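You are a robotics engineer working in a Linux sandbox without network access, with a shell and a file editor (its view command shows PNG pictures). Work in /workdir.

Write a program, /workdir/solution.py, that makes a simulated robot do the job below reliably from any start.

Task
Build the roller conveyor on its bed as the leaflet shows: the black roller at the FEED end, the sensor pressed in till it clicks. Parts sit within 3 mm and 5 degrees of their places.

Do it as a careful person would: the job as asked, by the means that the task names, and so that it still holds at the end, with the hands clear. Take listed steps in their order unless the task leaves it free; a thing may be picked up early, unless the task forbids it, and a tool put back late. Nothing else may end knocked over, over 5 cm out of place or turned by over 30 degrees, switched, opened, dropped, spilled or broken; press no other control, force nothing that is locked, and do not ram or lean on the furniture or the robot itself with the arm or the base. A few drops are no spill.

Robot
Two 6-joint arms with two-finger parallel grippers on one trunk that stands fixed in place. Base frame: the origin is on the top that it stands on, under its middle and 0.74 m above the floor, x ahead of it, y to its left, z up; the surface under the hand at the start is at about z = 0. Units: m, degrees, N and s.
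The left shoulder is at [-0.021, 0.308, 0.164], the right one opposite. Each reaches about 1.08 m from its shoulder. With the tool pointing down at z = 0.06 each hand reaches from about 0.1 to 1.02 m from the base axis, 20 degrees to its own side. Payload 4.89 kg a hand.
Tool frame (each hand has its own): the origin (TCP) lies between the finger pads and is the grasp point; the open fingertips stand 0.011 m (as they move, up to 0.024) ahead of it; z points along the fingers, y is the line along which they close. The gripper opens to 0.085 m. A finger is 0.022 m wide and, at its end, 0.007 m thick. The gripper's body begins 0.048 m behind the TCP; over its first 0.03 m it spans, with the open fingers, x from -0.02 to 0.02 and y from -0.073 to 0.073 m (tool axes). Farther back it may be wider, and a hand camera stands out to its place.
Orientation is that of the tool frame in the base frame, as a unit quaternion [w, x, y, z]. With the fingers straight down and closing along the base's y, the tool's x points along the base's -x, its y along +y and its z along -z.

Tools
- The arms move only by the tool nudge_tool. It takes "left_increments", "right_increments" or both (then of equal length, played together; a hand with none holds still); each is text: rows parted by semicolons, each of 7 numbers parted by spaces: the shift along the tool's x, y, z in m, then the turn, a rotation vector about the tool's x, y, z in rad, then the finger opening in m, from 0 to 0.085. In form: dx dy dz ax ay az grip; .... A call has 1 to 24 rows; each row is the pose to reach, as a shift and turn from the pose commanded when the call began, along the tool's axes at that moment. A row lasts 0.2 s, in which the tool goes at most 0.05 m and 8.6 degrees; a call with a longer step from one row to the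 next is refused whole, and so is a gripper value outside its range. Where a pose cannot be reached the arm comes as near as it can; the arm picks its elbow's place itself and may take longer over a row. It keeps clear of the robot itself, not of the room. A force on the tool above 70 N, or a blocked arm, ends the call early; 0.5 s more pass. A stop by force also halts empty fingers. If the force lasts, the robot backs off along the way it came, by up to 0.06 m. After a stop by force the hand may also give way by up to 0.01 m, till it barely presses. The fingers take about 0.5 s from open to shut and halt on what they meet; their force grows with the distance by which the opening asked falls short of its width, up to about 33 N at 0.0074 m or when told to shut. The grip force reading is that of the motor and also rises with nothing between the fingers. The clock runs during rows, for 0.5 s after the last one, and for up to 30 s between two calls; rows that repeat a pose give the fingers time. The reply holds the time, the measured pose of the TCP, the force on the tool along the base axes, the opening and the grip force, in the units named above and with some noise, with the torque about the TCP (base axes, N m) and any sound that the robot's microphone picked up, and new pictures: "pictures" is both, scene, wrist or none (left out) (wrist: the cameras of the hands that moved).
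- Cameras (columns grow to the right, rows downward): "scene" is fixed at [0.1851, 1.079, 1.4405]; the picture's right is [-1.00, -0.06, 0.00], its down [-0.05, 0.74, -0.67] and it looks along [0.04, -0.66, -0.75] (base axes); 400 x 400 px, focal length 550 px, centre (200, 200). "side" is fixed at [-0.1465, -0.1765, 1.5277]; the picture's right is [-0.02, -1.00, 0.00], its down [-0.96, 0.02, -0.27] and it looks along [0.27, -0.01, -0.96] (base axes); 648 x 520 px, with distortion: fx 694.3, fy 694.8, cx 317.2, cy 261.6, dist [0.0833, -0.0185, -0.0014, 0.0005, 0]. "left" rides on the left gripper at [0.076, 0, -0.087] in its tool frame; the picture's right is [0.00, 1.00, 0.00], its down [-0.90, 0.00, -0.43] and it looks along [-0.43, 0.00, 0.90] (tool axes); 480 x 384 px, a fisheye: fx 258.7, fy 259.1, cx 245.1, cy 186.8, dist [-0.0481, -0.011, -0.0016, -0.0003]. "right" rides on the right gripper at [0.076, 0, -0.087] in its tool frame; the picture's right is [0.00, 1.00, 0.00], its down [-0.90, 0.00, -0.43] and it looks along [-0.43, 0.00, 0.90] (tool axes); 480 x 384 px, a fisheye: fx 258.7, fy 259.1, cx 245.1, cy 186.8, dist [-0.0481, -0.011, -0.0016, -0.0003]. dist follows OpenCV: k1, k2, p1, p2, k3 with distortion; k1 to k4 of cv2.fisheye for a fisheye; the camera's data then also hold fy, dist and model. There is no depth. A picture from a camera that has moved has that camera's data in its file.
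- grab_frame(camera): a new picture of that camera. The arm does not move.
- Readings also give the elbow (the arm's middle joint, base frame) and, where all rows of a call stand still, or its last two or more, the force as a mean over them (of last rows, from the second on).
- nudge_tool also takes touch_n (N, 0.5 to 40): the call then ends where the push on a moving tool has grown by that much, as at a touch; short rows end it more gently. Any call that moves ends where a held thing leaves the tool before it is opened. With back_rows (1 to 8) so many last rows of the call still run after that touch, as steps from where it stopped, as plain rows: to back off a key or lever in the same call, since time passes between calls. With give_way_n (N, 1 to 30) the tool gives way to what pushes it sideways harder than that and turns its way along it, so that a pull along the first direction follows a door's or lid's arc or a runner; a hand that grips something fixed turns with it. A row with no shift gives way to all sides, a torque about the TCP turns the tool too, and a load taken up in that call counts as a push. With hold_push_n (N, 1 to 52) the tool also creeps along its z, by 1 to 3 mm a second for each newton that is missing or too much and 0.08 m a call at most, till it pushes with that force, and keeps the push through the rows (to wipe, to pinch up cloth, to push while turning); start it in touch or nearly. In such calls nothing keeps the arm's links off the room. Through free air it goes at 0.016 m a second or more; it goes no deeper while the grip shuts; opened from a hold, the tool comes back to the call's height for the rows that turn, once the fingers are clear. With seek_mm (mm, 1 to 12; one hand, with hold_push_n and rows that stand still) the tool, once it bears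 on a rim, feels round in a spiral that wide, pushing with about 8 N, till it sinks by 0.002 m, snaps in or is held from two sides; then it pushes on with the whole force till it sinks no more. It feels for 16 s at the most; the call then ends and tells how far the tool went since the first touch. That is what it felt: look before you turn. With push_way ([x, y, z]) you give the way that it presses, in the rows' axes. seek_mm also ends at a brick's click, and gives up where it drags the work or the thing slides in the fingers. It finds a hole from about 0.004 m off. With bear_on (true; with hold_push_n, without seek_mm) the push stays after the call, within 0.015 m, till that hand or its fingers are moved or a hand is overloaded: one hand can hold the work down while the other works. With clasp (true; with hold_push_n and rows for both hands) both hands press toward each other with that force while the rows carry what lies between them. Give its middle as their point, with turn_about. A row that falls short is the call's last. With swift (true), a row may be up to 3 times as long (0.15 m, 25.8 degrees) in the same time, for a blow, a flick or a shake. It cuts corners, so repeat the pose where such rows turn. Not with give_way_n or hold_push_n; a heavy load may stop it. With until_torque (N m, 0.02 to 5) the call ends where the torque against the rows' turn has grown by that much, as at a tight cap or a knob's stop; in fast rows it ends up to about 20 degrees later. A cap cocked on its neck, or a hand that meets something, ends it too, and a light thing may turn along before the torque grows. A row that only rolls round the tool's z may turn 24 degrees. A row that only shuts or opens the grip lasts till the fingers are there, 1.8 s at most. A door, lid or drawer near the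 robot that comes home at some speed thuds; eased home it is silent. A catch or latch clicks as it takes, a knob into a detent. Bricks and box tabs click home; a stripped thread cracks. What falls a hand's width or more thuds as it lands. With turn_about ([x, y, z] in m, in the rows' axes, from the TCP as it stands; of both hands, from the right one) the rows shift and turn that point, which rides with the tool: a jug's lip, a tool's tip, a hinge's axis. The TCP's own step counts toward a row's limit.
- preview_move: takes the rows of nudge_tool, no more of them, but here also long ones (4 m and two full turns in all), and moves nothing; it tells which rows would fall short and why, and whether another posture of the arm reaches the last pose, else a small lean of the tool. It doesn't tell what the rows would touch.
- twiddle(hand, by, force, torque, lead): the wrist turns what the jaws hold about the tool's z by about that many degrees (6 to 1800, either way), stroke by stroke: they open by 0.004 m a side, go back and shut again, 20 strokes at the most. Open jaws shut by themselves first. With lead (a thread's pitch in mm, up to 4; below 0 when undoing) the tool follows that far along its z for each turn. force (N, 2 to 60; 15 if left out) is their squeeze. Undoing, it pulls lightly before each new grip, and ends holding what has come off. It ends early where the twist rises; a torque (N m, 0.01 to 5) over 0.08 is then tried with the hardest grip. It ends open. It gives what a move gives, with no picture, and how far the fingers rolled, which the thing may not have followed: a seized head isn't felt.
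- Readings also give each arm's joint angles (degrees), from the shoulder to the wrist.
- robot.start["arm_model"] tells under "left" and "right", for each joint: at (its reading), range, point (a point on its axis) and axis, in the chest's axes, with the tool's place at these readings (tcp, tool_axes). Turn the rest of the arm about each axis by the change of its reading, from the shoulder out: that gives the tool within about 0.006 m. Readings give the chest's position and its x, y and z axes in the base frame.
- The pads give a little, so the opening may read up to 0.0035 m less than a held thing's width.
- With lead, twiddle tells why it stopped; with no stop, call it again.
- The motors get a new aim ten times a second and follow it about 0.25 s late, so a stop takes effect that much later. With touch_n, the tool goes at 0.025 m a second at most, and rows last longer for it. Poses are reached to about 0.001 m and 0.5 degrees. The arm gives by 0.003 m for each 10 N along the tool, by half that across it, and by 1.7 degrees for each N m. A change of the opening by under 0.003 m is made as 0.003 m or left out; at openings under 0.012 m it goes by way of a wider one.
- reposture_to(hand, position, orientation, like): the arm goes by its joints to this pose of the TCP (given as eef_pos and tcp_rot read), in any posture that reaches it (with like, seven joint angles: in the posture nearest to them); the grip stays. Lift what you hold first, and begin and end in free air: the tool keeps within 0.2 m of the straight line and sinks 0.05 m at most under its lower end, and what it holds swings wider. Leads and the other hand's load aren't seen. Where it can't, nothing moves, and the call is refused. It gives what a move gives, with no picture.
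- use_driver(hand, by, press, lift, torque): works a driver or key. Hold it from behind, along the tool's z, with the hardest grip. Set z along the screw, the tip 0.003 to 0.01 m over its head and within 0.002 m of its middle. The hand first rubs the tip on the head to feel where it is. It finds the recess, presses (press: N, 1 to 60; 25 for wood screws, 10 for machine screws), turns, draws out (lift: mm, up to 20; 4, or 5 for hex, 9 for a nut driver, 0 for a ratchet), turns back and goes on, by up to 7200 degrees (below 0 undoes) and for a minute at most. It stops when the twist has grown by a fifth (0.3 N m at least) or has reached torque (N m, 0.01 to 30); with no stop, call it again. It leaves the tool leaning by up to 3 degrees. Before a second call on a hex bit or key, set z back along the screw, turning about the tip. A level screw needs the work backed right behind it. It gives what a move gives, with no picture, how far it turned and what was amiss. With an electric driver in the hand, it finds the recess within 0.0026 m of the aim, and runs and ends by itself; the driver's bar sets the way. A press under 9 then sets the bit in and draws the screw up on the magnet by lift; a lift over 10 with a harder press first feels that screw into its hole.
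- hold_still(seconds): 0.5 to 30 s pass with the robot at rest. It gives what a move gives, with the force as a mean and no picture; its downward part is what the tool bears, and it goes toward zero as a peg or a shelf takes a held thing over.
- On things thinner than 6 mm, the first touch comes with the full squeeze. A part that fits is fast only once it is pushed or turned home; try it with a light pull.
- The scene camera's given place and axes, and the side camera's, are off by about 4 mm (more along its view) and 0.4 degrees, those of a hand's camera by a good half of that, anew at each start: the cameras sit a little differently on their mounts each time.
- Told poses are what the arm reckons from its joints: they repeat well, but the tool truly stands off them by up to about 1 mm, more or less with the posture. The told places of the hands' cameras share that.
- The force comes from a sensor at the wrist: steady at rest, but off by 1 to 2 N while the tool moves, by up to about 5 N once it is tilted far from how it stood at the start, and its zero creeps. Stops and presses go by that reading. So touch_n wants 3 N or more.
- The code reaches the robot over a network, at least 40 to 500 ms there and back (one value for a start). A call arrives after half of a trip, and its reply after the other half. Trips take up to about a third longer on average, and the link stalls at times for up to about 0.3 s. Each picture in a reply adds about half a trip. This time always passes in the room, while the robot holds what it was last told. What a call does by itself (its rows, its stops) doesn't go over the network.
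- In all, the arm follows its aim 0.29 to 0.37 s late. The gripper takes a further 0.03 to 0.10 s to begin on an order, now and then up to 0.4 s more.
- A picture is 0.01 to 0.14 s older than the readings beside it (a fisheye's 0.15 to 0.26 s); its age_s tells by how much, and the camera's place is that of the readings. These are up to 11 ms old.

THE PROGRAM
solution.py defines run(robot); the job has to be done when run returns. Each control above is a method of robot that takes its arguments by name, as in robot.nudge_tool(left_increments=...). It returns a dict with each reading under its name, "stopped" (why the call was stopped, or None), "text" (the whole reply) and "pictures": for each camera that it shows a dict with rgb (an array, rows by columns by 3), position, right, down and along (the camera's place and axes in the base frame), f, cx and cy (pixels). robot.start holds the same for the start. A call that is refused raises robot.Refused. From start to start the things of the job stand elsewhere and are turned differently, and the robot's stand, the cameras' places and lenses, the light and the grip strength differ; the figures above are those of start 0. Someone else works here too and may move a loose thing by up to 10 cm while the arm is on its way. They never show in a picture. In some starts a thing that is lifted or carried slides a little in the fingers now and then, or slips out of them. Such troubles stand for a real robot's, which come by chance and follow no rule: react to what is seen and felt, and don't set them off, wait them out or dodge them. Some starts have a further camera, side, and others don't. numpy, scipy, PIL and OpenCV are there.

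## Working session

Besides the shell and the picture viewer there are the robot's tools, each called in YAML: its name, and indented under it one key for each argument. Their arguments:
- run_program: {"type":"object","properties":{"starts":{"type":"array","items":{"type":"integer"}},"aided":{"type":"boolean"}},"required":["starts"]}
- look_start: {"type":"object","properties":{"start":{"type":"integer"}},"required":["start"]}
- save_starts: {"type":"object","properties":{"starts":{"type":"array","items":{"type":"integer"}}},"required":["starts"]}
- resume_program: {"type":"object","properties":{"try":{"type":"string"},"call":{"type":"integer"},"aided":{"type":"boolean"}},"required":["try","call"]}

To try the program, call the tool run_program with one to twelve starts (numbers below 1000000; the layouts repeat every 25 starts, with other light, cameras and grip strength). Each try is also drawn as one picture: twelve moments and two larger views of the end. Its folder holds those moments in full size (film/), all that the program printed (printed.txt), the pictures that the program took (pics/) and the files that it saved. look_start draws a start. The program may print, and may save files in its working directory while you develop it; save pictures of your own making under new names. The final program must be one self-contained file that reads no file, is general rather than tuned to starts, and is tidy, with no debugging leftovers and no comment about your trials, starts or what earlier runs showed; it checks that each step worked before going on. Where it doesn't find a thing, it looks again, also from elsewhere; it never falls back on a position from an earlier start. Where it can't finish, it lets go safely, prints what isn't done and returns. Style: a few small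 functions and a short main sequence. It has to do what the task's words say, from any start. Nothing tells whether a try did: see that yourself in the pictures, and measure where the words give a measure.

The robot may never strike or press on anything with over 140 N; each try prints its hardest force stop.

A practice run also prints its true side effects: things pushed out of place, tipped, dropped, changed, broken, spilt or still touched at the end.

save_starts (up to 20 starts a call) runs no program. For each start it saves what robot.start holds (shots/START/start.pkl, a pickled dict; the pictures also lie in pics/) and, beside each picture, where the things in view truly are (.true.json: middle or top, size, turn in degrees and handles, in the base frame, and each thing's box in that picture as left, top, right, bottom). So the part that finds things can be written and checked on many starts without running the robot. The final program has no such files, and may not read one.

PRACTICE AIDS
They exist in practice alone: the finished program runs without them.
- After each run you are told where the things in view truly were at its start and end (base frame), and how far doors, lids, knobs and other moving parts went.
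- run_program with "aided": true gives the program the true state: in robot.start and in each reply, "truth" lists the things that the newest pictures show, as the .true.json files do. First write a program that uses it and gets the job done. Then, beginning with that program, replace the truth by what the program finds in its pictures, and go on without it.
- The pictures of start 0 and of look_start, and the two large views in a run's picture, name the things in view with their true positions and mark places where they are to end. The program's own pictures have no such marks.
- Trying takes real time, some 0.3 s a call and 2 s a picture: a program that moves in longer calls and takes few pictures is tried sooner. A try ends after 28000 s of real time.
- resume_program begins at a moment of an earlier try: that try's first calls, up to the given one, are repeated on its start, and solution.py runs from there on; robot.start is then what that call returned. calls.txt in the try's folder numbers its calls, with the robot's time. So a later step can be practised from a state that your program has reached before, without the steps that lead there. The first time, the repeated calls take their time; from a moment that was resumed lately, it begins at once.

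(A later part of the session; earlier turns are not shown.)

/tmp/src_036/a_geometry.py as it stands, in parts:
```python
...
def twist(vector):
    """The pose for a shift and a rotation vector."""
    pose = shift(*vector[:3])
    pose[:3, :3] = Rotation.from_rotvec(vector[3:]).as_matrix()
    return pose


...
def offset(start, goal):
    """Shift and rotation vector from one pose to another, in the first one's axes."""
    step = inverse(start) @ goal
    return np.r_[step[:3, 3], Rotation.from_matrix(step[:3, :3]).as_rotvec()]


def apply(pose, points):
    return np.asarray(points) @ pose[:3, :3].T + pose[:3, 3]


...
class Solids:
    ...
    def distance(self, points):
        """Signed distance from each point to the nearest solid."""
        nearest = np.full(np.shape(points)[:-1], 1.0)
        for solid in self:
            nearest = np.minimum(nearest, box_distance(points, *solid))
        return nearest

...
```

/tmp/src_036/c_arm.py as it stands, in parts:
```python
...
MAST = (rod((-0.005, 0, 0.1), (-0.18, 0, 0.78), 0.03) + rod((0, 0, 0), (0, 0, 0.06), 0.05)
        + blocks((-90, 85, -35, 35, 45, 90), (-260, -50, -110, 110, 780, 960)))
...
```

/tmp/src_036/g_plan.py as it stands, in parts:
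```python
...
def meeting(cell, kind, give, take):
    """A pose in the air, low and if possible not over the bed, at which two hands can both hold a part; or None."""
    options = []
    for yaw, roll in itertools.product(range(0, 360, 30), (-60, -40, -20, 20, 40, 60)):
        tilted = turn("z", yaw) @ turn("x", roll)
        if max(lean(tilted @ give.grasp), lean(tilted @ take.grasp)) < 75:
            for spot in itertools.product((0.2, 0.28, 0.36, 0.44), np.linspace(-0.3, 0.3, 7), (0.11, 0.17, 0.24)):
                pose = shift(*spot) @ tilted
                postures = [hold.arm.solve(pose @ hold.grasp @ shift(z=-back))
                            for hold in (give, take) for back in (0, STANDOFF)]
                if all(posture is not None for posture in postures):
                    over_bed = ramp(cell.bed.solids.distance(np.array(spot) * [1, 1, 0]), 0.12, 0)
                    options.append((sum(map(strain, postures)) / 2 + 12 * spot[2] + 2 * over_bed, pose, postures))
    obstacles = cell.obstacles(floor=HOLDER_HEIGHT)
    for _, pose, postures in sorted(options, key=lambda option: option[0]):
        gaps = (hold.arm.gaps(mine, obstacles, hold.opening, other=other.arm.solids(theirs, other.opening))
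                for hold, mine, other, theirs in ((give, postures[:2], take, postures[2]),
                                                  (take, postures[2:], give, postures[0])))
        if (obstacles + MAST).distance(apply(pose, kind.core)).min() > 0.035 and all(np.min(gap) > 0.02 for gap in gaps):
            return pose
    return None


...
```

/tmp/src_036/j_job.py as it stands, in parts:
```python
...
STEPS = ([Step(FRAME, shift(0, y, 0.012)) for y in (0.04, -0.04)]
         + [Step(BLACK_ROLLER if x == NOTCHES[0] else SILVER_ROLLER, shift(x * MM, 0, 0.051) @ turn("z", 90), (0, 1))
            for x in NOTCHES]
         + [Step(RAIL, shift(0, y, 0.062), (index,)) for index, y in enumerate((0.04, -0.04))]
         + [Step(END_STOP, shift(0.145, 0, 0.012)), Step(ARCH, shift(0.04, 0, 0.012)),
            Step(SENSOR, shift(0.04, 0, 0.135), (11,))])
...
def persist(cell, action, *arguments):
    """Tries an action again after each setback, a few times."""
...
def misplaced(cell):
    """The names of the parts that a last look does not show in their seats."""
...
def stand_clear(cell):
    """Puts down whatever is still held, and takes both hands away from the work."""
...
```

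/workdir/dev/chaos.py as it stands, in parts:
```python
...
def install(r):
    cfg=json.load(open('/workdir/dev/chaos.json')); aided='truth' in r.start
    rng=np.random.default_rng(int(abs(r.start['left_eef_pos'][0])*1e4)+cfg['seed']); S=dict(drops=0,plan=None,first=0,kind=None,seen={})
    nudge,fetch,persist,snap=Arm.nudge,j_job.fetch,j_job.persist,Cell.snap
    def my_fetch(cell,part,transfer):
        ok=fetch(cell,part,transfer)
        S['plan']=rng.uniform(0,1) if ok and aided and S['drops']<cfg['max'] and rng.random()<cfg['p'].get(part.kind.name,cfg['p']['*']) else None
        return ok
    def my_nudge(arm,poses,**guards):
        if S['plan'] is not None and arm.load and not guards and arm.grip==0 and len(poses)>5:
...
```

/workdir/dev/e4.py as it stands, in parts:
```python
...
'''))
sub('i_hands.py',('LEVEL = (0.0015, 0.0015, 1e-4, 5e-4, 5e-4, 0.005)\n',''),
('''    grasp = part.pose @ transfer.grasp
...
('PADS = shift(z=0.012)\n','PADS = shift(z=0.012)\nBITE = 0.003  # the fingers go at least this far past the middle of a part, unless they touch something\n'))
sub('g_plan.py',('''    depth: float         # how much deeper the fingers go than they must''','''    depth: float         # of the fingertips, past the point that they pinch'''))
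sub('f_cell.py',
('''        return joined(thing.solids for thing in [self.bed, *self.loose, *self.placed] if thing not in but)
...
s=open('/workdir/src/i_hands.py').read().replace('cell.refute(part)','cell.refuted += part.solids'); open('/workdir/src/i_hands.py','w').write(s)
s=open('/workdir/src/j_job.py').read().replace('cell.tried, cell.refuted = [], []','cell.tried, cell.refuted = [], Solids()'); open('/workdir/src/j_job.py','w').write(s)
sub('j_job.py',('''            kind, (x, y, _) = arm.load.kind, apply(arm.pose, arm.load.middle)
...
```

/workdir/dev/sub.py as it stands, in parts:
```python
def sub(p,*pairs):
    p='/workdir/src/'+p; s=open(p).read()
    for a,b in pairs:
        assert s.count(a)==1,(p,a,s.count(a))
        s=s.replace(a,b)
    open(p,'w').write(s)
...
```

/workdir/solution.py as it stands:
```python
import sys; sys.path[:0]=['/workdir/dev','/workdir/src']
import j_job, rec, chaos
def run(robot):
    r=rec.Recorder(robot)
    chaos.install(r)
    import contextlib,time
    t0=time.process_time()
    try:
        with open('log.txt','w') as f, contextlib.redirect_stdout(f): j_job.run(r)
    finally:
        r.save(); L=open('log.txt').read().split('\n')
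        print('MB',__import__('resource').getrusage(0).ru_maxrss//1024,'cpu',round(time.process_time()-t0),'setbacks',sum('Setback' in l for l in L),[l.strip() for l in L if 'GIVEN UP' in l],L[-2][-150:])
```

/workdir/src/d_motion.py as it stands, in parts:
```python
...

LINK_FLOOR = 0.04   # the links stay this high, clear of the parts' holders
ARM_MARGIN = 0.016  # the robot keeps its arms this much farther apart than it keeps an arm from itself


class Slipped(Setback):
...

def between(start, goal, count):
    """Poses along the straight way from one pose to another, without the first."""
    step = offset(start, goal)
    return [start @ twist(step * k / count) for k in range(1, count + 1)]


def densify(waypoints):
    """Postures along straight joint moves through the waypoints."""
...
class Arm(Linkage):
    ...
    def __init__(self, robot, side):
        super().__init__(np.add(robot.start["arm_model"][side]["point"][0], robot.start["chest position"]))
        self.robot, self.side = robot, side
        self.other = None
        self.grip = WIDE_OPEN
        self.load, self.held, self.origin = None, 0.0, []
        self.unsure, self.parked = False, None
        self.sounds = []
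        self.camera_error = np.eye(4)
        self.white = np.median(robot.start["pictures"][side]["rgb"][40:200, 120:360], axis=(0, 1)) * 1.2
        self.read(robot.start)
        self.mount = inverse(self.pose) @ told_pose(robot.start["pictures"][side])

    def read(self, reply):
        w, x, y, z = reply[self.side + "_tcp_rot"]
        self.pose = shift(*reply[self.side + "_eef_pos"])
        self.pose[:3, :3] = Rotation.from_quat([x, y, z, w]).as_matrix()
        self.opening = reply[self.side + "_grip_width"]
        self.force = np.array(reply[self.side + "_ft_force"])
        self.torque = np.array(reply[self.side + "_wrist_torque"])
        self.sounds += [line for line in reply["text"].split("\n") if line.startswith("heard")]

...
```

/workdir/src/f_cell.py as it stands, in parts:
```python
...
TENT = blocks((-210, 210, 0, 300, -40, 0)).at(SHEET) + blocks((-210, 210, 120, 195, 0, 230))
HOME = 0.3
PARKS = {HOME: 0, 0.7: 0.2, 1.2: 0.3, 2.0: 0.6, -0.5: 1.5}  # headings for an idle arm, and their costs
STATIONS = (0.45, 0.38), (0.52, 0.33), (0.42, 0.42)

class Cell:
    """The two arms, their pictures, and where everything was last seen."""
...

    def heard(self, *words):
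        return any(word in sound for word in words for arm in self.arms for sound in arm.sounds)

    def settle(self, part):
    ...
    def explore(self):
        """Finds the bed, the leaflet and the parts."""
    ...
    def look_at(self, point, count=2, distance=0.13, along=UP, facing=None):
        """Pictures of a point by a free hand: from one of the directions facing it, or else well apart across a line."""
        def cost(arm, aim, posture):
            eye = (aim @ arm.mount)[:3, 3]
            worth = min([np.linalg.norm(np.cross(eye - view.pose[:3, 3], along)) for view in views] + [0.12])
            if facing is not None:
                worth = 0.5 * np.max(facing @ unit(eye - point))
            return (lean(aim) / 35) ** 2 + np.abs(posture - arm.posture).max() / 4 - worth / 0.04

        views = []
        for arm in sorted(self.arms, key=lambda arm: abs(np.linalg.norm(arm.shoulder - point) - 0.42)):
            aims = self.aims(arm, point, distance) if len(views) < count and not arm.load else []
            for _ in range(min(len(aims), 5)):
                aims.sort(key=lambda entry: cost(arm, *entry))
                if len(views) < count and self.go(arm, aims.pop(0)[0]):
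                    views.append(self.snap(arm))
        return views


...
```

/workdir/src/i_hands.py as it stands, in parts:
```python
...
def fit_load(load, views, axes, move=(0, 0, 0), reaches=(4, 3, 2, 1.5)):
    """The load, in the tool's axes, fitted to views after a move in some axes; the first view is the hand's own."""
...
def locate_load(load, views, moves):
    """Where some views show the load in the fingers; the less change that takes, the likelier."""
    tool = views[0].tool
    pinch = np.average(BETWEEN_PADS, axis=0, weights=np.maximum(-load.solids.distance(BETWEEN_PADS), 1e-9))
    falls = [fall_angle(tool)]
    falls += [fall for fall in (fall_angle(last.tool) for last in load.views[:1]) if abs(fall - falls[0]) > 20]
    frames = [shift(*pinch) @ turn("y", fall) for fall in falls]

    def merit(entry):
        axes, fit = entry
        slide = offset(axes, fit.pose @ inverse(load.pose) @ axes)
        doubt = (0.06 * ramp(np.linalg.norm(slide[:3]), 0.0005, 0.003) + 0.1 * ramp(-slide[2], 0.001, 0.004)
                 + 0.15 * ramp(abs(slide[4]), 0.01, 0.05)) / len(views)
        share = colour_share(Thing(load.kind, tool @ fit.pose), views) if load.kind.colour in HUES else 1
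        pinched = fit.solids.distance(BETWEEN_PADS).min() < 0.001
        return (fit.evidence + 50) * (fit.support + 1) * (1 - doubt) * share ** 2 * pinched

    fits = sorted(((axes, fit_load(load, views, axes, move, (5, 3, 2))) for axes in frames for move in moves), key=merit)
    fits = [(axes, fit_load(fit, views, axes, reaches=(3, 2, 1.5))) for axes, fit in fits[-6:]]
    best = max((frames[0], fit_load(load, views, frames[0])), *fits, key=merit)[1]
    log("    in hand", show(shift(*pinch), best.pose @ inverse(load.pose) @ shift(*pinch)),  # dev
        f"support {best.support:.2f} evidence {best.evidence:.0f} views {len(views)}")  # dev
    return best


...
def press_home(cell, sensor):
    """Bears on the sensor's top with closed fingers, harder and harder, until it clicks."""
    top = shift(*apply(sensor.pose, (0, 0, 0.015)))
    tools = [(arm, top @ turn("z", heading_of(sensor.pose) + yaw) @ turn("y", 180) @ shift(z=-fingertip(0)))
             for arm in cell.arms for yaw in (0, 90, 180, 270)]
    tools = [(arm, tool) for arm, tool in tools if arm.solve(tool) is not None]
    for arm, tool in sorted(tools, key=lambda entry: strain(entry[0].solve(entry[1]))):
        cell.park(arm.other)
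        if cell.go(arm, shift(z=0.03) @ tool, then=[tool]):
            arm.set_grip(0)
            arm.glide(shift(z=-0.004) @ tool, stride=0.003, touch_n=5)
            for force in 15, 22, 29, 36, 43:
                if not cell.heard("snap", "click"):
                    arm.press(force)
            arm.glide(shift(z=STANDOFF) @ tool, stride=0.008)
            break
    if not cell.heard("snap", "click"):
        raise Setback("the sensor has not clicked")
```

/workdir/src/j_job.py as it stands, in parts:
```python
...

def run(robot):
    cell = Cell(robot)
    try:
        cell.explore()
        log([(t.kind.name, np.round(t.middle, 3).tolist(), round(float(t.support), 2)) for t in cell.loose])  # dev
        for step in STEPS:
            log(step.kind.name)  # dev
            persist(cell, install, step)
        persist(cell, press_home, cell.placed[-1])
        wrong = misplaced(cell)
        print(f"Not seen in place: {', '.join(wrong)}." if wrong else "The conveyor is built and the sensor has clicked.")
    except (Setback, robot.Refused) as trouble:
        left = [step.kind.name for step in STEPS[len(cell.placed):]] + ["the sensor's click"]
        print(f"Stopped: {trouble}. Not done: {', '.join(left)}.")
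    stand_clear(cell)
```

```bash
cd /workdir/dev; cat > e10.py <<'E'
from sub import *
sub('d_motion.py',('''def between(start, goal, count):
    """Poses along the straight way from one pose to another, without the first."""
    step = offset(start, goal)
    return [start @ twist(step * k / count) for k in range(1, count + 1)]


''',''),
('''        self.force = np.array(reply[self.side + "_ft_force"])
        self.torque = np.array(reply[self.side + "_wrist_torque"])
''','''        self.force = np.array(reply[self.side + "_ft_force"])  # dev
'''),
('''LINK_FLOOR = 0.04 ''','''# ---------------------------------------------------------------- moving

LINK_FLOOR = 0.04 '''),
('''        self.load, self.held, self.origin = None, 0.0, []
        self.unsure, self.parked = False, None
''','''        self.load = None     # the part in the fingers, in the tool's axes
        self.held = 0.0      # the opening when it was gripped
        self.origin = []     # the tool's pose and the part where it was picked up, unless it was handed over
        self.unsure = False  # whether it may have slid in the fingers
        self.parked = HOME
'''),
('''ARM_MARGIN = 0.016  # the robot keeps its arms this much farther apart than it keeps an arm from itself
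''','''ARM_MARGIN = 0.016  # the robot keeps its arms this much farther apart than it keeps an arm from itself
HOME = 0.3          # the usual heading of an idle arm, in radians toward its own side
'''))
sub('f_cell.py',('HOME = 0.3\n',''),
('''"""Pictures of a point by a free hand: from one of the directions facing it, or else well apart across a line."""''',
 '''"""Pictures of a point by a free hand: from one of the facing directions, or well apart across a line."""'''),
('STATIONS = (0.45, 0.38), (0.52, 0.33), (0.42, 0.42)','STATIONS = (0.45, 0.38), (0.52, 0.33), (0.42, 0.42)        # camera heights and distances ahead for a survey'))
sub('g_plan.py',('''        if (obstacles + MAST).distance(apply(pose, kind.core)).min() > 0.035 and all(np.min(gap) > 0.02 for gap in gaps):
''','''        room = (obstacles + MAST).distance(apply(pose, kind.core)).min()
        if room > 0.035 and all(np.min(gap) > 0.02 for gap in gaps):
'''))
sub('i_hands.py',('''    fits = sorted(((axes, fit_load(load, views, axes, move, (5, 3, 2))) for axes in frames for move in moves), key=merit)
    fits = [(axes, fit_load(fit, views, axes, reaches=(3, 2, 1.5))) for axes, fit in fits[-6:]]
''','''    fits = [(axes, fit_load(load, views, axes, move, (5, 3, 2))) for axes in frames for move in moves]
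    fits = [(axes, fit_load(fit, views, axes, reaches=(3, 2, 1.5))) for axes, fit in sorted(fits, key=merit)[-6:]]
'''))
between('j_job.py','def run(robot):',None,'''def undone(cell):
    """What is left of the job."""
    parts = [f"the {step.kind.name}" for step in STEPS[len(cell.placed):]]
    return parts + ([] if not parts and cell.heard(*CLICKS) else ["the sensor's click"]) + ["the last look"]


def run(robot):
    cell = Cell(robot)
    try:
        cell.explore()
        log([(t.kind.name, np.round(t.middle, 3).tolist(), round(float(t.support), 2)) for t in cell.loose])  # dev
        for step in STEPS:
            log(step.kind.name)  # dev
            persist(cell, install, step)
        persist(cell, press_home, cell.placed[-1])
        wrong = misplaced(cell)
        print(f"Not seen in place: {', '.join(wrong)}." if wrong else "The conveyor is built; the sensor has clicked.")
    except (Setback, robot.Refused) as trouble:
        print(f"Stopped: {trouble}. Not done: {', '.join(undone(cell))}.")
    stand_clear(cell)
''')
E
python e10.py; python - <<'E'
import sys; sys.path.insert(0,'/workdir/dev')
from sub import *
sub('f_cell.py',('''    def heard(self, *words):
        return any(word in sound for word in words for arm in self.arms for sound in arm.sounds)
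''','''    def clicked(self):
        """Whether a click was heard since the last part was picked up."""
        return any("snap" in sound or "click" in sound for arm in self.arms for sound in arm.sounds)
'''))
sub('i_hands.py',('''                if not cell.heard("snap", "click"):
                    arm.press''','''                if not cell.clicked():
                    arm.press'''),('''    if not cell.heard("snap", "click"):
        raise''','''    if not cell.clicked():
        raise'''))
sub('j_job.py',('''    return parts + ([] if not parts and cell.heard(*CLICKS) else ["the sensor's click"]) + ["the last look"]''',
'''    return parts + ([] if cell.clicked() else ["the sensor's click"]) + ["the last look"]'''))
E
grep -n "heard(" ../src/*.py chaos.py; python build.py final; cd ..; awk 'length>120' solution.py | wc -l; python -c "import solution"; grep -n "dev\b\|log(" solution.py | grep -v np.log
```

```text
2024 lines
0
```

run_program:
  starts: [700,703,704,705,706,707,708,709,710,712]

```text
start 700: the program ran to its end; ended at 825 s after 456 calls; force stops 0; side effects: none; picture: runs/037_start700/film.png
truly, at the start (base frame, m): side frame middle [0.405, -0.608, 0.039], turned -99.0 degrees; guide rail middle [0.046, -0.587, 0.008], turned -51.0 degrees; side frame middle [0.459, -0.616, 0.039], turned -99.0 degrees; guide rail middle [0.305, -0.56, 0.008], turned -91.0 degrees; drive roller middle [0.232, 0.045, 0.018], turned -87.0 degrees; roller middle [0.234, 0.006, 0.018], turned -87.0 degrees; roller middle [0.236, -0.034, 0.018], turned -87.0 degrees; roller middle [0.295, 0.286, 0.012], turned -31.0 degrees; roller middle [0.147, 0.126, 0.015], turned 103.0 degrees; roller middle [0.23, 0.085, 0.018], turned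 -87.0 degrees; sensor arch middle [0.38, 0.229, 0.062], turned 12.0 degrees; end stop middle [0.454, -0.132, 0.044], turned -34.0 degrees; counting sensor middle [0.367, -0.03, 0.012], turned 36.0 degrees; leaflet middle [0.618, -0.165, 0.133], turned -88.0 degrees; slotted block middle [0.454, -0.132, 0.009], turned -34.0 degrees; arch stand middle [0.37, 0.119, 0.009], turned -13.0 degrees
truly, at the end (base frame, m): side frame middle [0.35, -0.25, 0.043], turned 90.0 degrees; guide rail middle [0.271, -0.249, 0.07], turned 90.0 degrees; side frame middle [0.27, -0.249, 0.043], turned 90.0 degrees; guide rail middle [0.351, -0.25, 0.07], turned 90.0 degrees; drive roller middle [0.31, -0.15, 0.051], turned -90.0 degrees; roller middle [0.312, -0.309, 0.051], turned -90.0 degrees; roller middle [0.311, -0.229, 0.051], turned -90.0 degrees; roller middle [0.311, -0.269, 0.051], turned -90.0 degrees; roller middle [0.311, -0.349, 0.051], turned 90.0 degrees; roller middle [0.311, -0.189, 0.051], turned -90.0 degrees; sensor arch middle [0.31, -0.29, 0.07], turned -90.0 degrees; end stop middle [0.311, -0.396, 0.048], turned -90.0 degrees; counting sensor middle [0.31, -0.29, 0.135], turned 90.0 degrees; leaflet middle [0.618, -0.165, 0.133], turned -88.0 degrees
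The conveyor is built; the sensor has clicked.

start 703: the program ran to its end; ended at 873 s after 487 calls; force stops 0; side effects: none; picture: runs/037_start703/film.png
truly, at the start (base frame, m): side frame middle [0.386, -0.353, 0.039], turned -113.0 degrees; guide rail middle [0.134, -0.069, 0.008], turned 62.0 degrees; side frame middle [0.436, -0.375, 0.039], turned -113.0 degrees; guide rail middle [0.228, -0.362, 0.008], turned -60.0 degrees; drive roller middle [0.23, 0.252, 0.018], turned -83.0 degrees; roller middle [0.235, 0.212, 0.018], turned -83.0 degrees; roller middle [0.24, 0.173, 0.018], turned -83.0 degrees; roller middle [0.273, 0.466, 0.012], turned -36.0 degrees; roller middle [0.22, 0.331, 0.018], turned -83.0 degrees; roller middle [0.225, 0.292, 0.018], turned -83.0 degrees; sensor arch middle [0.478, 0.36, 0.013], turned -10.0 degrees; end stop middle [0.45, 0.044, 0.044], turned 11.0 degrees; counting sensor middle [0.435, 0.222, 0.012], turned 3.0 degrees; leaflet middle [0.627, 0.038, 0.133], turned -91.0 degrees; frame rack middle [0.411, -0.364, 0.009], turned -113.0 degrees; arch stand middle [0.384, 0.358, 0.009], turned -10.0 degrees
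truly, at the end (base frame, m): side frame middle [0.27, -0.05, 0.043], turned -90.0 degrees; guide rail middle [0.35, -0.049, 0.07], turned 90.0 degrees; side frame middle [0.35, -0.05, 0.043], turned -90.0 degrees; guide rail middle [0.27, -0.05, 0.07], turned -90.0 degrees; drive roller middle [0.309, 0.051, 0.051], turned -90.0 degrees; roller middle [0.31, -0.15, 0.051], turned -90.0 degrees; roller middle [0.31, -0.07, 0.051], turned -90.0 degrees; roller middle [0.31, -0.11, 0.051], turned -90.0 degrees; roller middle [0.31, -0.03, 0.051], turned -90.0 degrees; roller middle [0.31, 0.01, 0.051], turned -90.0 degrees; sensor arch middle [0.31, -0.09, 0.07], turned -90.0 degrees; end stop middle [0.31, -0.196, 0.048], turned 90.0 degrees; counting sensor middle [0.31, -0.09, 0.135], turned 90.0 degrees; frame rack middle [0.411, -0.364, 0.009], turned -113.0 degrees; arch stand middle [0.383, 0.358, 0.009], turned -10.0 degrees
Setback: the fingers did not get hold of the guide rail.
The conveyor is built; the sensor has clicked.

start 704: the program ran to its end; ended at 1034 s after 510 calls; force stops 0; side effects: none; picture: runs/037_start704/film.png
truly, at the start (base frame, m): side frame middle [0.412, -0.309, 0.039], turned -90.0 degrees; guide rail middle [0.093, -0.141, 0.008], turned 81.0 degrees; side frame middle [0.466, -0.309, 0.039], turned -90.0 degrees; guide rail middle [0.289, -0.377, 0.008], turned 72.0 degrees; drive roller middle [0.198, 0.322, 0.018], turned -84.0 degrees; roller middle [0.201, 0.283, 0.018], turned -84.0 degrees; roller middle [0.205, 0.243, 0.018], turned -84.0 degrees; roller middle [0.261, 0.59, 0.012], turned 69.0 degrees; roller middle [0.19, 0.402, 0.018], turned -84.0 degrees; roller middle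 [0.194, 0.362, 0.018], turned -84.0 degrees; sensor arch middle [0.427, 0.415, 0.062], turned 106.0 degrees; end stop middle [0.461, 0.028, 0.044], turned -8.0 degrees; counting sensor middle [0.451, 0.177, 0.012], turned 25.0 degrees; arch stand middle [0.369, 0.345, 0.009], turned 33.0 degrees; leaflet middle [0.602, -0.008, 0.133], turned -90.0 degrees; frame rack middle [0.439, -0.309, 0.009], turned -90.0 degrees
truly, at the end (base frame, m): side frame middle [0.35, 0.0, 0.043], turned 90.0 degrees; guide rail middle [0.35, 0.001, 0.07], turned 90.0 degrees; side frame middle [0.27, 0.0, 0.043], turned 90.0 degrees; guide rail middle [0.271, -0.001, 0.07], turned 90.0 degrees; drive roller middle [0.31, 0.1, 0.051], turned -89.0 degrees; roller middle [0.31, 0.02, 0.051], turned -89.0 degrees; roller middle [0.311, 0.06, 0.051], turned -89.0 degrees; roller middle [0.31, -0.06, 0.051], turned -89.0 degrees; roller middle [0.311, -0.1, 0.051], turned 91.0 degrees; roller middle [0.31, -0.02, 0.051], turned -89.0 degrees; sensor arch middle [0.31, -0.04, 0.07], turned 90.0 degrees; end stop middle [0.31, -0.146, 0.048], turned -90.0 degrees; counting sensor middle [0.31, -0.04, 0.135], turned 90.0 degrees; frame rack middle [0.439, -0.309, 0.009], turned -90.0 degrees; arch stand middle [0.369, 0.345, 0.009], turned 33.0 degrees
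Setback: the fingers did not get hold of the silver roller.
Setback: the sensor had to be set aside first.
The conveyor is built; the sensor has clicked.

start 705: the program ran to its end; ended at 901 s after 486 calls; force stops 0; side effects: none; picture: runs/037_start705/film.png
truly, at the start (base frame, m): side frame middle [0.356, -0.392, 0.039], turned -102.0 degrees; guide rail middle [0.49, -0.121, 0.008], turned -89.0 degrees; side frame middle [0.409, -0.403, 0.039], turned -102.0 degrees; guide rail middle [0.087, -0.236, 0.008], turned 104.0 degrees; drive roller middle [0.201, 0.254, 0.018], turned -84.0 degrees; roller middle [0.205, 0.214, 0.018], turned -84.0 degrees; roller middle [0.209, 0.174, 0.018], turned -84.0 degrees; roller middle [0.366, 0.489, 0.012], turned 143.0 degrees; roller middle [0.193, 0.334, 0.018], turned -84.0 degrees; roller middle [0.197, 0.294, 0.018], turned -84.0 degrees; sensor arch middle [0.587, 0.264, 0.058], turned 94.0 degrees; end stop middle [0.467, 0.062, 0.044], turned 15.0 degrees; counting sensor middle [0.339, 0.232, 0.012], turned -66.0 degrees; arch stand middle [0.41, 0.315, 0.009], turned 0.0 degrees; slotted block middle [0.467, 0.062, 0.009], turned 15.0 degrees; leaflet middle [0.629, -0.05, 0.133], turned -90.0 degrees
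truly, at the end (base frame, m): side frame middle [0.271, -0.05, 0.043], turned 90.0 degrees; guide rail middle [0.35, -0.05, 0.07], turned -90.0 degrees; side frame middle [0.35, -0.049, 0.043], turned 90.0 degrees; guide rail middle [0.271, -0.051, 0.07], turned 90.0 degrees; drive roller middle [0.31, 0.05, 0.051], turned -90.0 degrees; roller middle [0.31, -0.11, 0.051], turned 90.0 degrees; roller middle [0.31, -0.07, 0.051], turned -89.0 degrees; roller middle [0.31, -0.15, 0.051], turned 90.0 degrees; roller middle [0.31, 0.01, 0.051], turned -90.0 degrees; roller middle [0.31, -0.03, 0.051], turned -90.0 degrees; sensor arch middle [0.31, -0.09, 0.07], turned 90.0 degrees; end stop middle [0.31, -0.196, 0.048], turned 90.0 degrees; counting sensor middle [0.31, -0.09, 0.135], turned 89.0 degrees; frame rack middle [0.383, -0.398, 0.009], turned -102.0 degrees; arch stand middle [0.41, 0.315, 0.009], turned 0.0 degrees
Setback: the silver roller slipped out of the fingers.
The conveyor is built; the sensor has clicked.

start 706: the program ran to its end; ended at 818 s after 452 calls; force stops 0; side effects: none; picture: runs/037_start706/film.png
truly, at the start (base frame, m): side frame middle [0.343, -0.408, 0.039], turned -91.0 degrees; guide rail middle [0.246, -0.442, 0.008], turned 93.0 degrees; side frame middle [0.397, -0.409, 0.039], turned -91.0 degrees; guide rail middle [0.081, -0.228, 0.008], turned -47.0 degrees; drive roller middle [0.271, 0.249, 0.018], turned -95.0 degrees; roller middle [0.268, 0.209, 0.018], turned -95.0 degrees; roller middle [0.361, 0.16, 0.012], turned 68.0 degrees; roller middle [0.344, 0.426, 0.012], turned 153.0 degrees; roller middle [0.278, 0.329, 0.018], turned -95.0 degrees; roller middle [0.275,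 0.289, 0.018], turned -95.0 degrees; sensor arch middle [0.542, 0.375, 0.062], turned 60.0 degrees; end stop middle [0.458, 0.097, 0.044], turned -33.0 degrees; counting sensor middle [0.549, 0.136, 0.012], turned -99.0 degrees; leaflet middle [0.613, -0.13, 0.133], turned -92.0 degrees; slotted block middle [0.458, 0.097, 0.009], turned -33.0 degrees; arch stand middle [0.479, 0.318, 0.009], turned -19.0 degrees
truly, at the end (base frame, m): side frame middle [0.27, -0.05, 0.043], turned 90.0 degrees; guide rail middle [0.27, -0.049, 0.07], turned 90.0 degrees; side frame middle [0.35, -0.05, 0.043], turned 90.0 degrees; guide rail middle [0.35, -0.049, 0.07], turned -90.0 degrees; drive roller middle [0.309, 0.051, 0.051], turned -90.0 degrees; roller middle [0.31, -0.069, 0.051], turned -90.0 degrees; roller middle [0.31, -0.149, 0.051], turned 90.0 degrees; roller middle [0.31, -0.109, 0.051], turned 90.0 degrees; roller middle [0.31, 0.011, 0.051], turned 90.0 degrees; roller middle [0.31, -0.029, 0.051], turned 90.0 degrees; sensor arch middle [0.31, -0.09, 0.07], turned 90.0 degrees; end stop middle [0.31, -0.196, 0.048], turned -90.0 degrees; counting sensor middle [0.31, -0.09, 0.135], turned 90.0 degrees; arch stand middle [0.479, 0.318, 0.009], turned -19.0 degrees; frame rack middle [0.37, -0.409, 0.009], turned -91.0 degrees
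The conveyor is built; the sensor has clicked.

start 707: the program ran to its end; ended at 728 s after 435 calls; force stops 0; side effects: none; picture: runs/037_start707/film.png
truly, at the start (base frame, m): side frame middle [0.402, -0.3, 0.039], turned -102.0 degrees; guide rail middle [0.08, -0.222, 0.008], turned 124.0 degrees; side frame middle [0.454, -0.311, 0.039], turned -102.0 degrees; guide rail middle [0.258, -0.258, 0.008], turned -82.0 degrees; drive roller middle [0.151, 0.301, 0.012], turned -36.0 degrees; roller middle [0.296, 0.311, 0.018], turned -85.0 degrees; roller middle [0.3, 0.271, 0.018], turned -85.0 degrees; roller middle [0.244, 0.552, 0.012], turned 124.0 degrees; roller middle [0.286, 0.43, 0.018], turned -85.0 degrees; roller middle [0.289, 0.39, 0.018], turned -85.0 degrees; sensor arch middle [0.532, 0.436, 0.058], turned 167.0 degrees; end stop middle [0.459, 0.204, 0.044], turned 15.0 degrees; counting sensor middle [0.391, 0.25, 0.012], turned -164.0 degrees; leaflet middle [0.622, 0.007, 0.133], turned -88.0 degrees; frame rack middle [0.428, -0.306, 0.009], turned -102.0 degrees; conveyor bed middle [0.31, 0.05, 0.012], turned -90.0 degrees
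truly, at the end (base frame, m): side frame middle [0.27, 0.05, 0.043], turned -90.0 degrees; guide rail middle [0.351, 0.05, 0.07], turned 90.0 degrees; side frame middle [0.35, 0.05, 0.043], turned -90.0 degrees; guide rail middle [0.271, 0.051, 0.07], turned 90.0 degrees; drive roller middle [0.31, 0.151, 0.051], turned -90.0 degrees; roller middle [0.31, -0.009, 0.051], turned -90.0 degrees; roller middle [0.311, 0.071, 0.051], turned -90.0 degrees; roller middle [0.311, -0.05, 0.051], turned 90.0 degrees; roller middle [0.31, 0.031, 0.051], turned -90.0 degrees; roller middle [0.31, 0.111, 0.051], turned -90.0 degrees; sensor arch middle [0.31, 0.01, 0.07], turned 90.0 degrees; end stop middle [0.31, -0.096, 0.048], turned 90.0 degrees; counting sensor middle [0.31, 0.01, 0.135], turned -90.0 degrees; arch stand middle [0.41, 0.415, 0.009], turned 0.0 degrees; frame rack middle [0.428, -0.306, 0.009], turned -102.0 degrees
The conveyor is built; the sensor has clicked.

start 708: the program ran to its end; ended at 1038 s after 494 calls; force stops 0; side effects: none; picture: runs/037_start708/film.png
truly, at the start (base frame, m): side frame middle [0.383, -0.233, 0.039], turned -78.0 degrees; guide rail middle [0.183, -0.293, 0.008], turned 112.0 degrees; side frame middle [0.436, -0.221, 0.039], turned -78.0 degrees; guide rail middle [0.283, -0.262, 0.008], turned -87.0 degrees; drive roller middle [0.2, 0.395, 0.018], turned -82.0 degrees; roller middle [0.206, 0.356, 0.018], turned -82.0 degrees; roller middle [0.212, 0.316, 0.018], turned -82.0 degrees; roller middle [0.182, 0.514, 0.018], turned -82.0 degrees; roller middle [0.188, 0.474, 0.018], turned -82.0 degrees; roller middle [0.194, 0.435, 0.018], turned -82.0 degrees; sensor arch middle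 [0.305, 0.656, 0.058], turned -114.0 degrees; end stop middle [0.471, 0.194, 0.044], turned 14.0 degrees; counting sensor middle [0.496, 0.312, 0.012], turned 104.0 degrees; frame rack middle [0.41, -0.227, 0.009], turned -78.0 degrees; leaflet middle [0.629, 0.1, 0.133], turned -90.0 degrees
truly, at the end (base frame, m): side frame middle [0.35, 0.1, 0.043], turned 90.0 degrees; guide rail middle [0.35, 0.101, 0.07], turned -90.0 degrees; side frame middle [0.27, 0.1, 0.043], turned 90.0 degrees; guide rail middle [0.27, 0.101, 0.07], turned -90.0 degrees; drive roller middle [0.31, 0.201, 0.051], turned -90.0 degrees; roller middle [0.31, 0.001, 0.051], turned -90.0 degrees; roller middle [0.31, 0.161, 0.051], turned -90.0 degrees; roller middle [0.31, 0.041, 0.051], turned -90.0 degrees; roller middle [0.31, 0.121, 0.051], turned -90.0 degrees; roller middle [0.31, 0.081, 0.051], turned 90.0 degrees; sensor arch middle [0.31, 0.06, 0.07], turned 90.0 degrees; end stop middle [0.31, -0.046, 0.048], turned 90.0 degrees; counting sensor middle [0.31, 0.06, 0.135], turned -91.0 degrees; arch stand middle [0.41, 0.465, 0.009], turned 0.0 degrees
Setback: the silver roller does not go into its seat.
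The conveyor is built; the sensor has clicked.

start 709: the program ran to its end; ended at 903 s after 530 calls; force stops 0; side effects: none; picture: runs/037_start709/film.png
truly, at the start (base frame, m): side frame middle [0.267, -0.466, 0.039], turned -85.0 degrees; guide rail middle [0.187, -0.499, 0.008], turned 92.0 degrees; side frame middle [0.321, -0.461, 0.039], turned -85.0 degrees; guide rail middle [-0.002, -0.221, 0.008], turned -110.0 degrees; drive roller middle [0.252, 0.194, 0.018], turned -89.0 degrees; roller middle [0.252, 0.154, 0.018], turned -89.0 degrees; roller middle [0.253, 0.114, 0.018], turned -89.0 degrees; roller middle [0.035, 0.203, 0.012], turned 132.0 degrees; roller middle [0.251, 0.274, 0.018], turned -89.0 degrees; roller middle [0.251, 0.234, 0.018], turned -89.0 degrees; sensor arch middle [0.491, 0.235, 0.058], turned 95.0 degrees; end stop middle [0.41, -0.005, 0.044], turned 0.0 degrees; counting sensor middle [0.39, 0.085, 0.012], turned -145.0 degrees; leaflet middle [0.571, -0.076, 0.133], turned -87.0 degrees; slotted block middle [0.41, -0.005, 0.009], turned 0.0 degrees; arch stand middle [0.36, 0.265, 0.009], turned 0.0 degrees
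truly, at the end (base frame, m): side frame middle [0.3, -0.099, 0.043], turned -90.0 degrees; guide rail middle [0.3, -0.1, 0.07], turned -90.0 degrees; side frame middle [0.22, -0.1, 0.043], turned 90.0 degrees; guide rail middle [0.22, -0.101, 0.07], turned -90.0 degrees; drive roller middle [0.259, 0.0, 0.051], turned -89.0 degrees; roller middle [0.26, -0.079, 0.051], turned -89.0 degrees; roller middle [0.26, -0.04, 0.051], turned -89.0 degrees; roller middle [0.26, -0.2, 0.051], turned 91.0 degrees; roller middle [0.26, -0.12, 0.051], turned -89.0 degrees; roller middle [0.261, -0.159, 0.051], turned -89.0 degrees; sensor arch middle [0.26, -0.14, 0.07], turned 90.0 degrees; end stop middle [0.26, -0.246, 0.048], turned -90.0 degrees; counting sensor middle [0.26, -0.14, 0.135], turned 89.0 degrees; arch stand middle [0.36, 0.265, 0.009], turned 0.0 degrees
The conveyor is built; the sensor has clicked.

start 710: the program ran to its end; ended at 945 s after 448 calls; force stops 0; side effects: none; picture: runs/037_start710/film.png
truly, at the start (base frame, m): side frame middle [0.362, -0.308, 0.039], turned -100.0 degrees; guide rail middle [0.139, -0.196, 0.008], turned 111.0 degrees; side frame middle [0.415, -0.317, 0.039], turned -100.0 degrees; guide rail middle [0.295, -0.281, 0.008], turned -89.0 degrees; drive roller middle [0.269, 0.389, 0.018], turned -96.0 degrees; roller middle [0.264, 0.35, 0.018], turned -96.0 degrees; roller middle [0.406, 0.272, 0.012], turned -88.0 degrees; roller middle [0.373, 0.568, 0.012], turned 19.0 degrees; roller middle [0.278, 0.469, 0.018], turned -96.0 degrees; roller middle [0.273, 0.429, 0.018], turned -96.0 degrees; sensor arch middle [0.456, 0.516, 0.058], turned -125.0 degrees; end stop middle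 [0.438, 0.181, 0.044], turned -2.0 degrees; counting sensor middle [0.533, 0.282, 0.012], turned 86.0 degrees; leaflet middle [0.617, 0.013, 0.133], turned -95.0 degrees; arch stand middle [0.41, 0.415, 0.009], turned 0.0 degrees; slotted block middle [0.438, 0.181, 0.009], turned -2.0 degrees
truly, at the end (base frame, m): side frame middle [0.27, 0.05, 0.043], turned -90.0 degrees; guide rail middle [0.35, 0.051, 0.07], turned 90.0 degrees; side frame middle [0.35, 0.05, 0.043], turned -90.0 degrees; guide rail middle [0.27, 0.05, 0.07], turned -90.0 degrees; drive roller middle [0.311, 0.15, 0.051], turned 91.0 degrees; roller middle [0.31, 0.07, 0.051], turned 90.0 degrees; roller middle [0.31, -0.01, 0.051], turned -90.0 degrees; roller middle [0.311, -0.05, 0.051], turned 90.0 degrees; roller middle [0.31, 0.11, 0.051], turned -90.0 degrees; roller middle [0.309, 0.03, 0.051], turned -89.0 degrees; sensor arch middle [0.31, 0.01, 0.07], turned -90.0 degrees; end stop middle [0.31, -0.096, 0.048], turned 90.0 degrees; counting sensor middle [0.31, 0.01, 0.135], turned -90.0 degrees; arch stand middle [0.41, 0.415, 0.009], turned 0.0 degrees; frame rack middle [0.389, -0.312, 0.009], turned -100.0 degrees
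The conveyor is built; the sensor has clicked.

start 712: the program ran to its end; ended at 1088 s after 551 calls; force stops 0; side effects: none; picture: runs/037_start712/film.png
truly, at the start (base frame, m): side frame middle [0.314, -0.307, 0.039], turned -92.0 degrees; guide rail middle [0.125, -0.236, 0.008], turned 177.0 degrees; side frame middle [0.368, -0.309, 0.039], turned -92.0 degrees; guide rail middle [0.149, 0.027, 0.008], turned 77.0 degrees; drive roller middle [0.205, 0.356, 0.018], turned -93.0 degrees; roller middle [0.203, 0.316, 0.018], turned -93.0 degrees; roller middle [0.201, 0.276, 0.018], turned -93.0 degrees; roller middle [0.317, 0.604, 0.012], turned 113.0 degrees; roller middle [0.21, 0.435, 0.018], turned -93.0 degrees; roller middle [0.207, 0.396, 0.018], turned -93.0 degrees; sensor arch middle [0.388, 0.414, 0.058], turned -145.0 degrees; end stop middle [0.464, 0.199, 0.044], turned -26.0 degrees; counting sensor middle [0.489, 0.295, 0.012], turned 128.0 degrees; leaflet middle [0.63, 0.06, 0.133], turned -88.0 degrees; slotted block middle [0.464, 0.199, 0.009], turned -26.0 degrees; conveyor bed middle [0.31, 0.05, 0.012], turned -90.0 degrees
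truly, at the end (base frame, m): side frame middle [0.27, 0.05, 0.043], turned -90.0 degrees; guide rail middle [0.27, 0.051, 0.07], turned 90.0 degrees; side frame middle [0.35, 0.05, 0.043], turned 90.0 degrees; guide rail middle [0.35, 0.051, 0.07], turned 90.0 degrees; drive roller middle [0.311, 0.151, 0.051], turned 90.0 degrees; roller middle [0.309, -0.009, 0.051], turned -90.0 degrees; roller middle [0.31, 0.111, 0.051], turned -90.0 degrees; roller middle [0.309, -0.05, 0.051], turned 90.0 degrees; roller middle [0.311, 0.07, 0.051], turned -90.0 degrees; roller middle [0.311, 0.03, 0.051], turned -90.0 degrees; sensor arch middle [0.31, 0.01, 0.07], turned -90.0 degrees; end stop middle [0.31, -0.096, 0.048], turned -91.0 degrees; counting sensor middle [0.31, 0.01, 0.135], turned -89.0 degrees; arch stand middle [0.381, 0.35, 0.009], turned 7.0 degrees; frame rack middle [0.341, -0.308, 0.009], turned -92.0 degrees
Setback: the black roller slipped out of the fingers.
Setback: the silver roller slipped out of the fingers.
Setback: the silver roller slipped out of the fingers.
Setback: the end stop slipped out of the fingers.
The conveyor is built; the sensor has clicked.
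```

View /workdir/runs/037_start712/film.png

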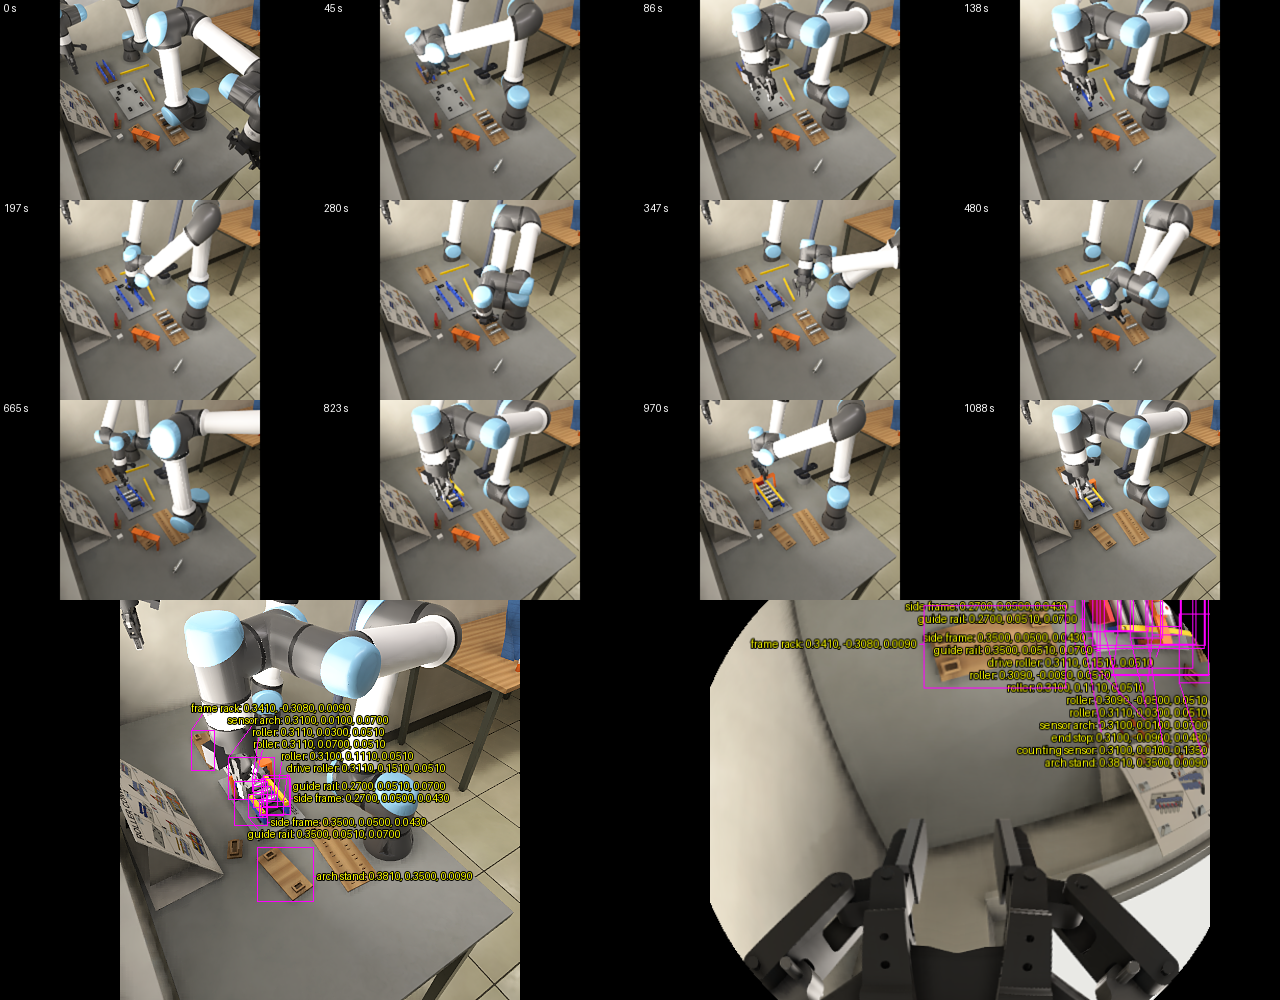

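```bash
cd /workdir; cp solution.py /tmp/solution_037.py; ls runs/037_start712 runs/037_start712/film; tail -3 runs/037_start712/calls.txt | cut -c1-200; ls runs/037_start712/pics | tail -4
```

```text
runs/037_start712:
calls.txt
film
film.png
pics
printed.txt
solution.py

runs/037_start712/film:
00_0s.png
01_45s.png
02_86s.png
03_138s.png
04_197s.png
05_280s.png
06_347s.png
07_480s.png
08_665s.png
09_823s.png
10_970s.png
11_1088s.png
549 1083.2 s grab_frame
550 1083.7 s preview_move
551 1088.0 s nudge_tool
601_right.json
601_right.png
604_right.json
604_right.png
```

```bash
cd /workdir; python - <<'E'
import glob,cv2,numpy as np
ims=[]
for s in (712,700,709,708):
    f=sorted(glob.glob(f'runs/037_start{s}/pics/*.png'))[-2]; ims.append(cv2.imread(f))
cv2.imwrite('dev/v.png',np.vstack([np.hstack(ims[:2]),np.hstack(ims[2:])]))
E
```

```text
(no output)
```

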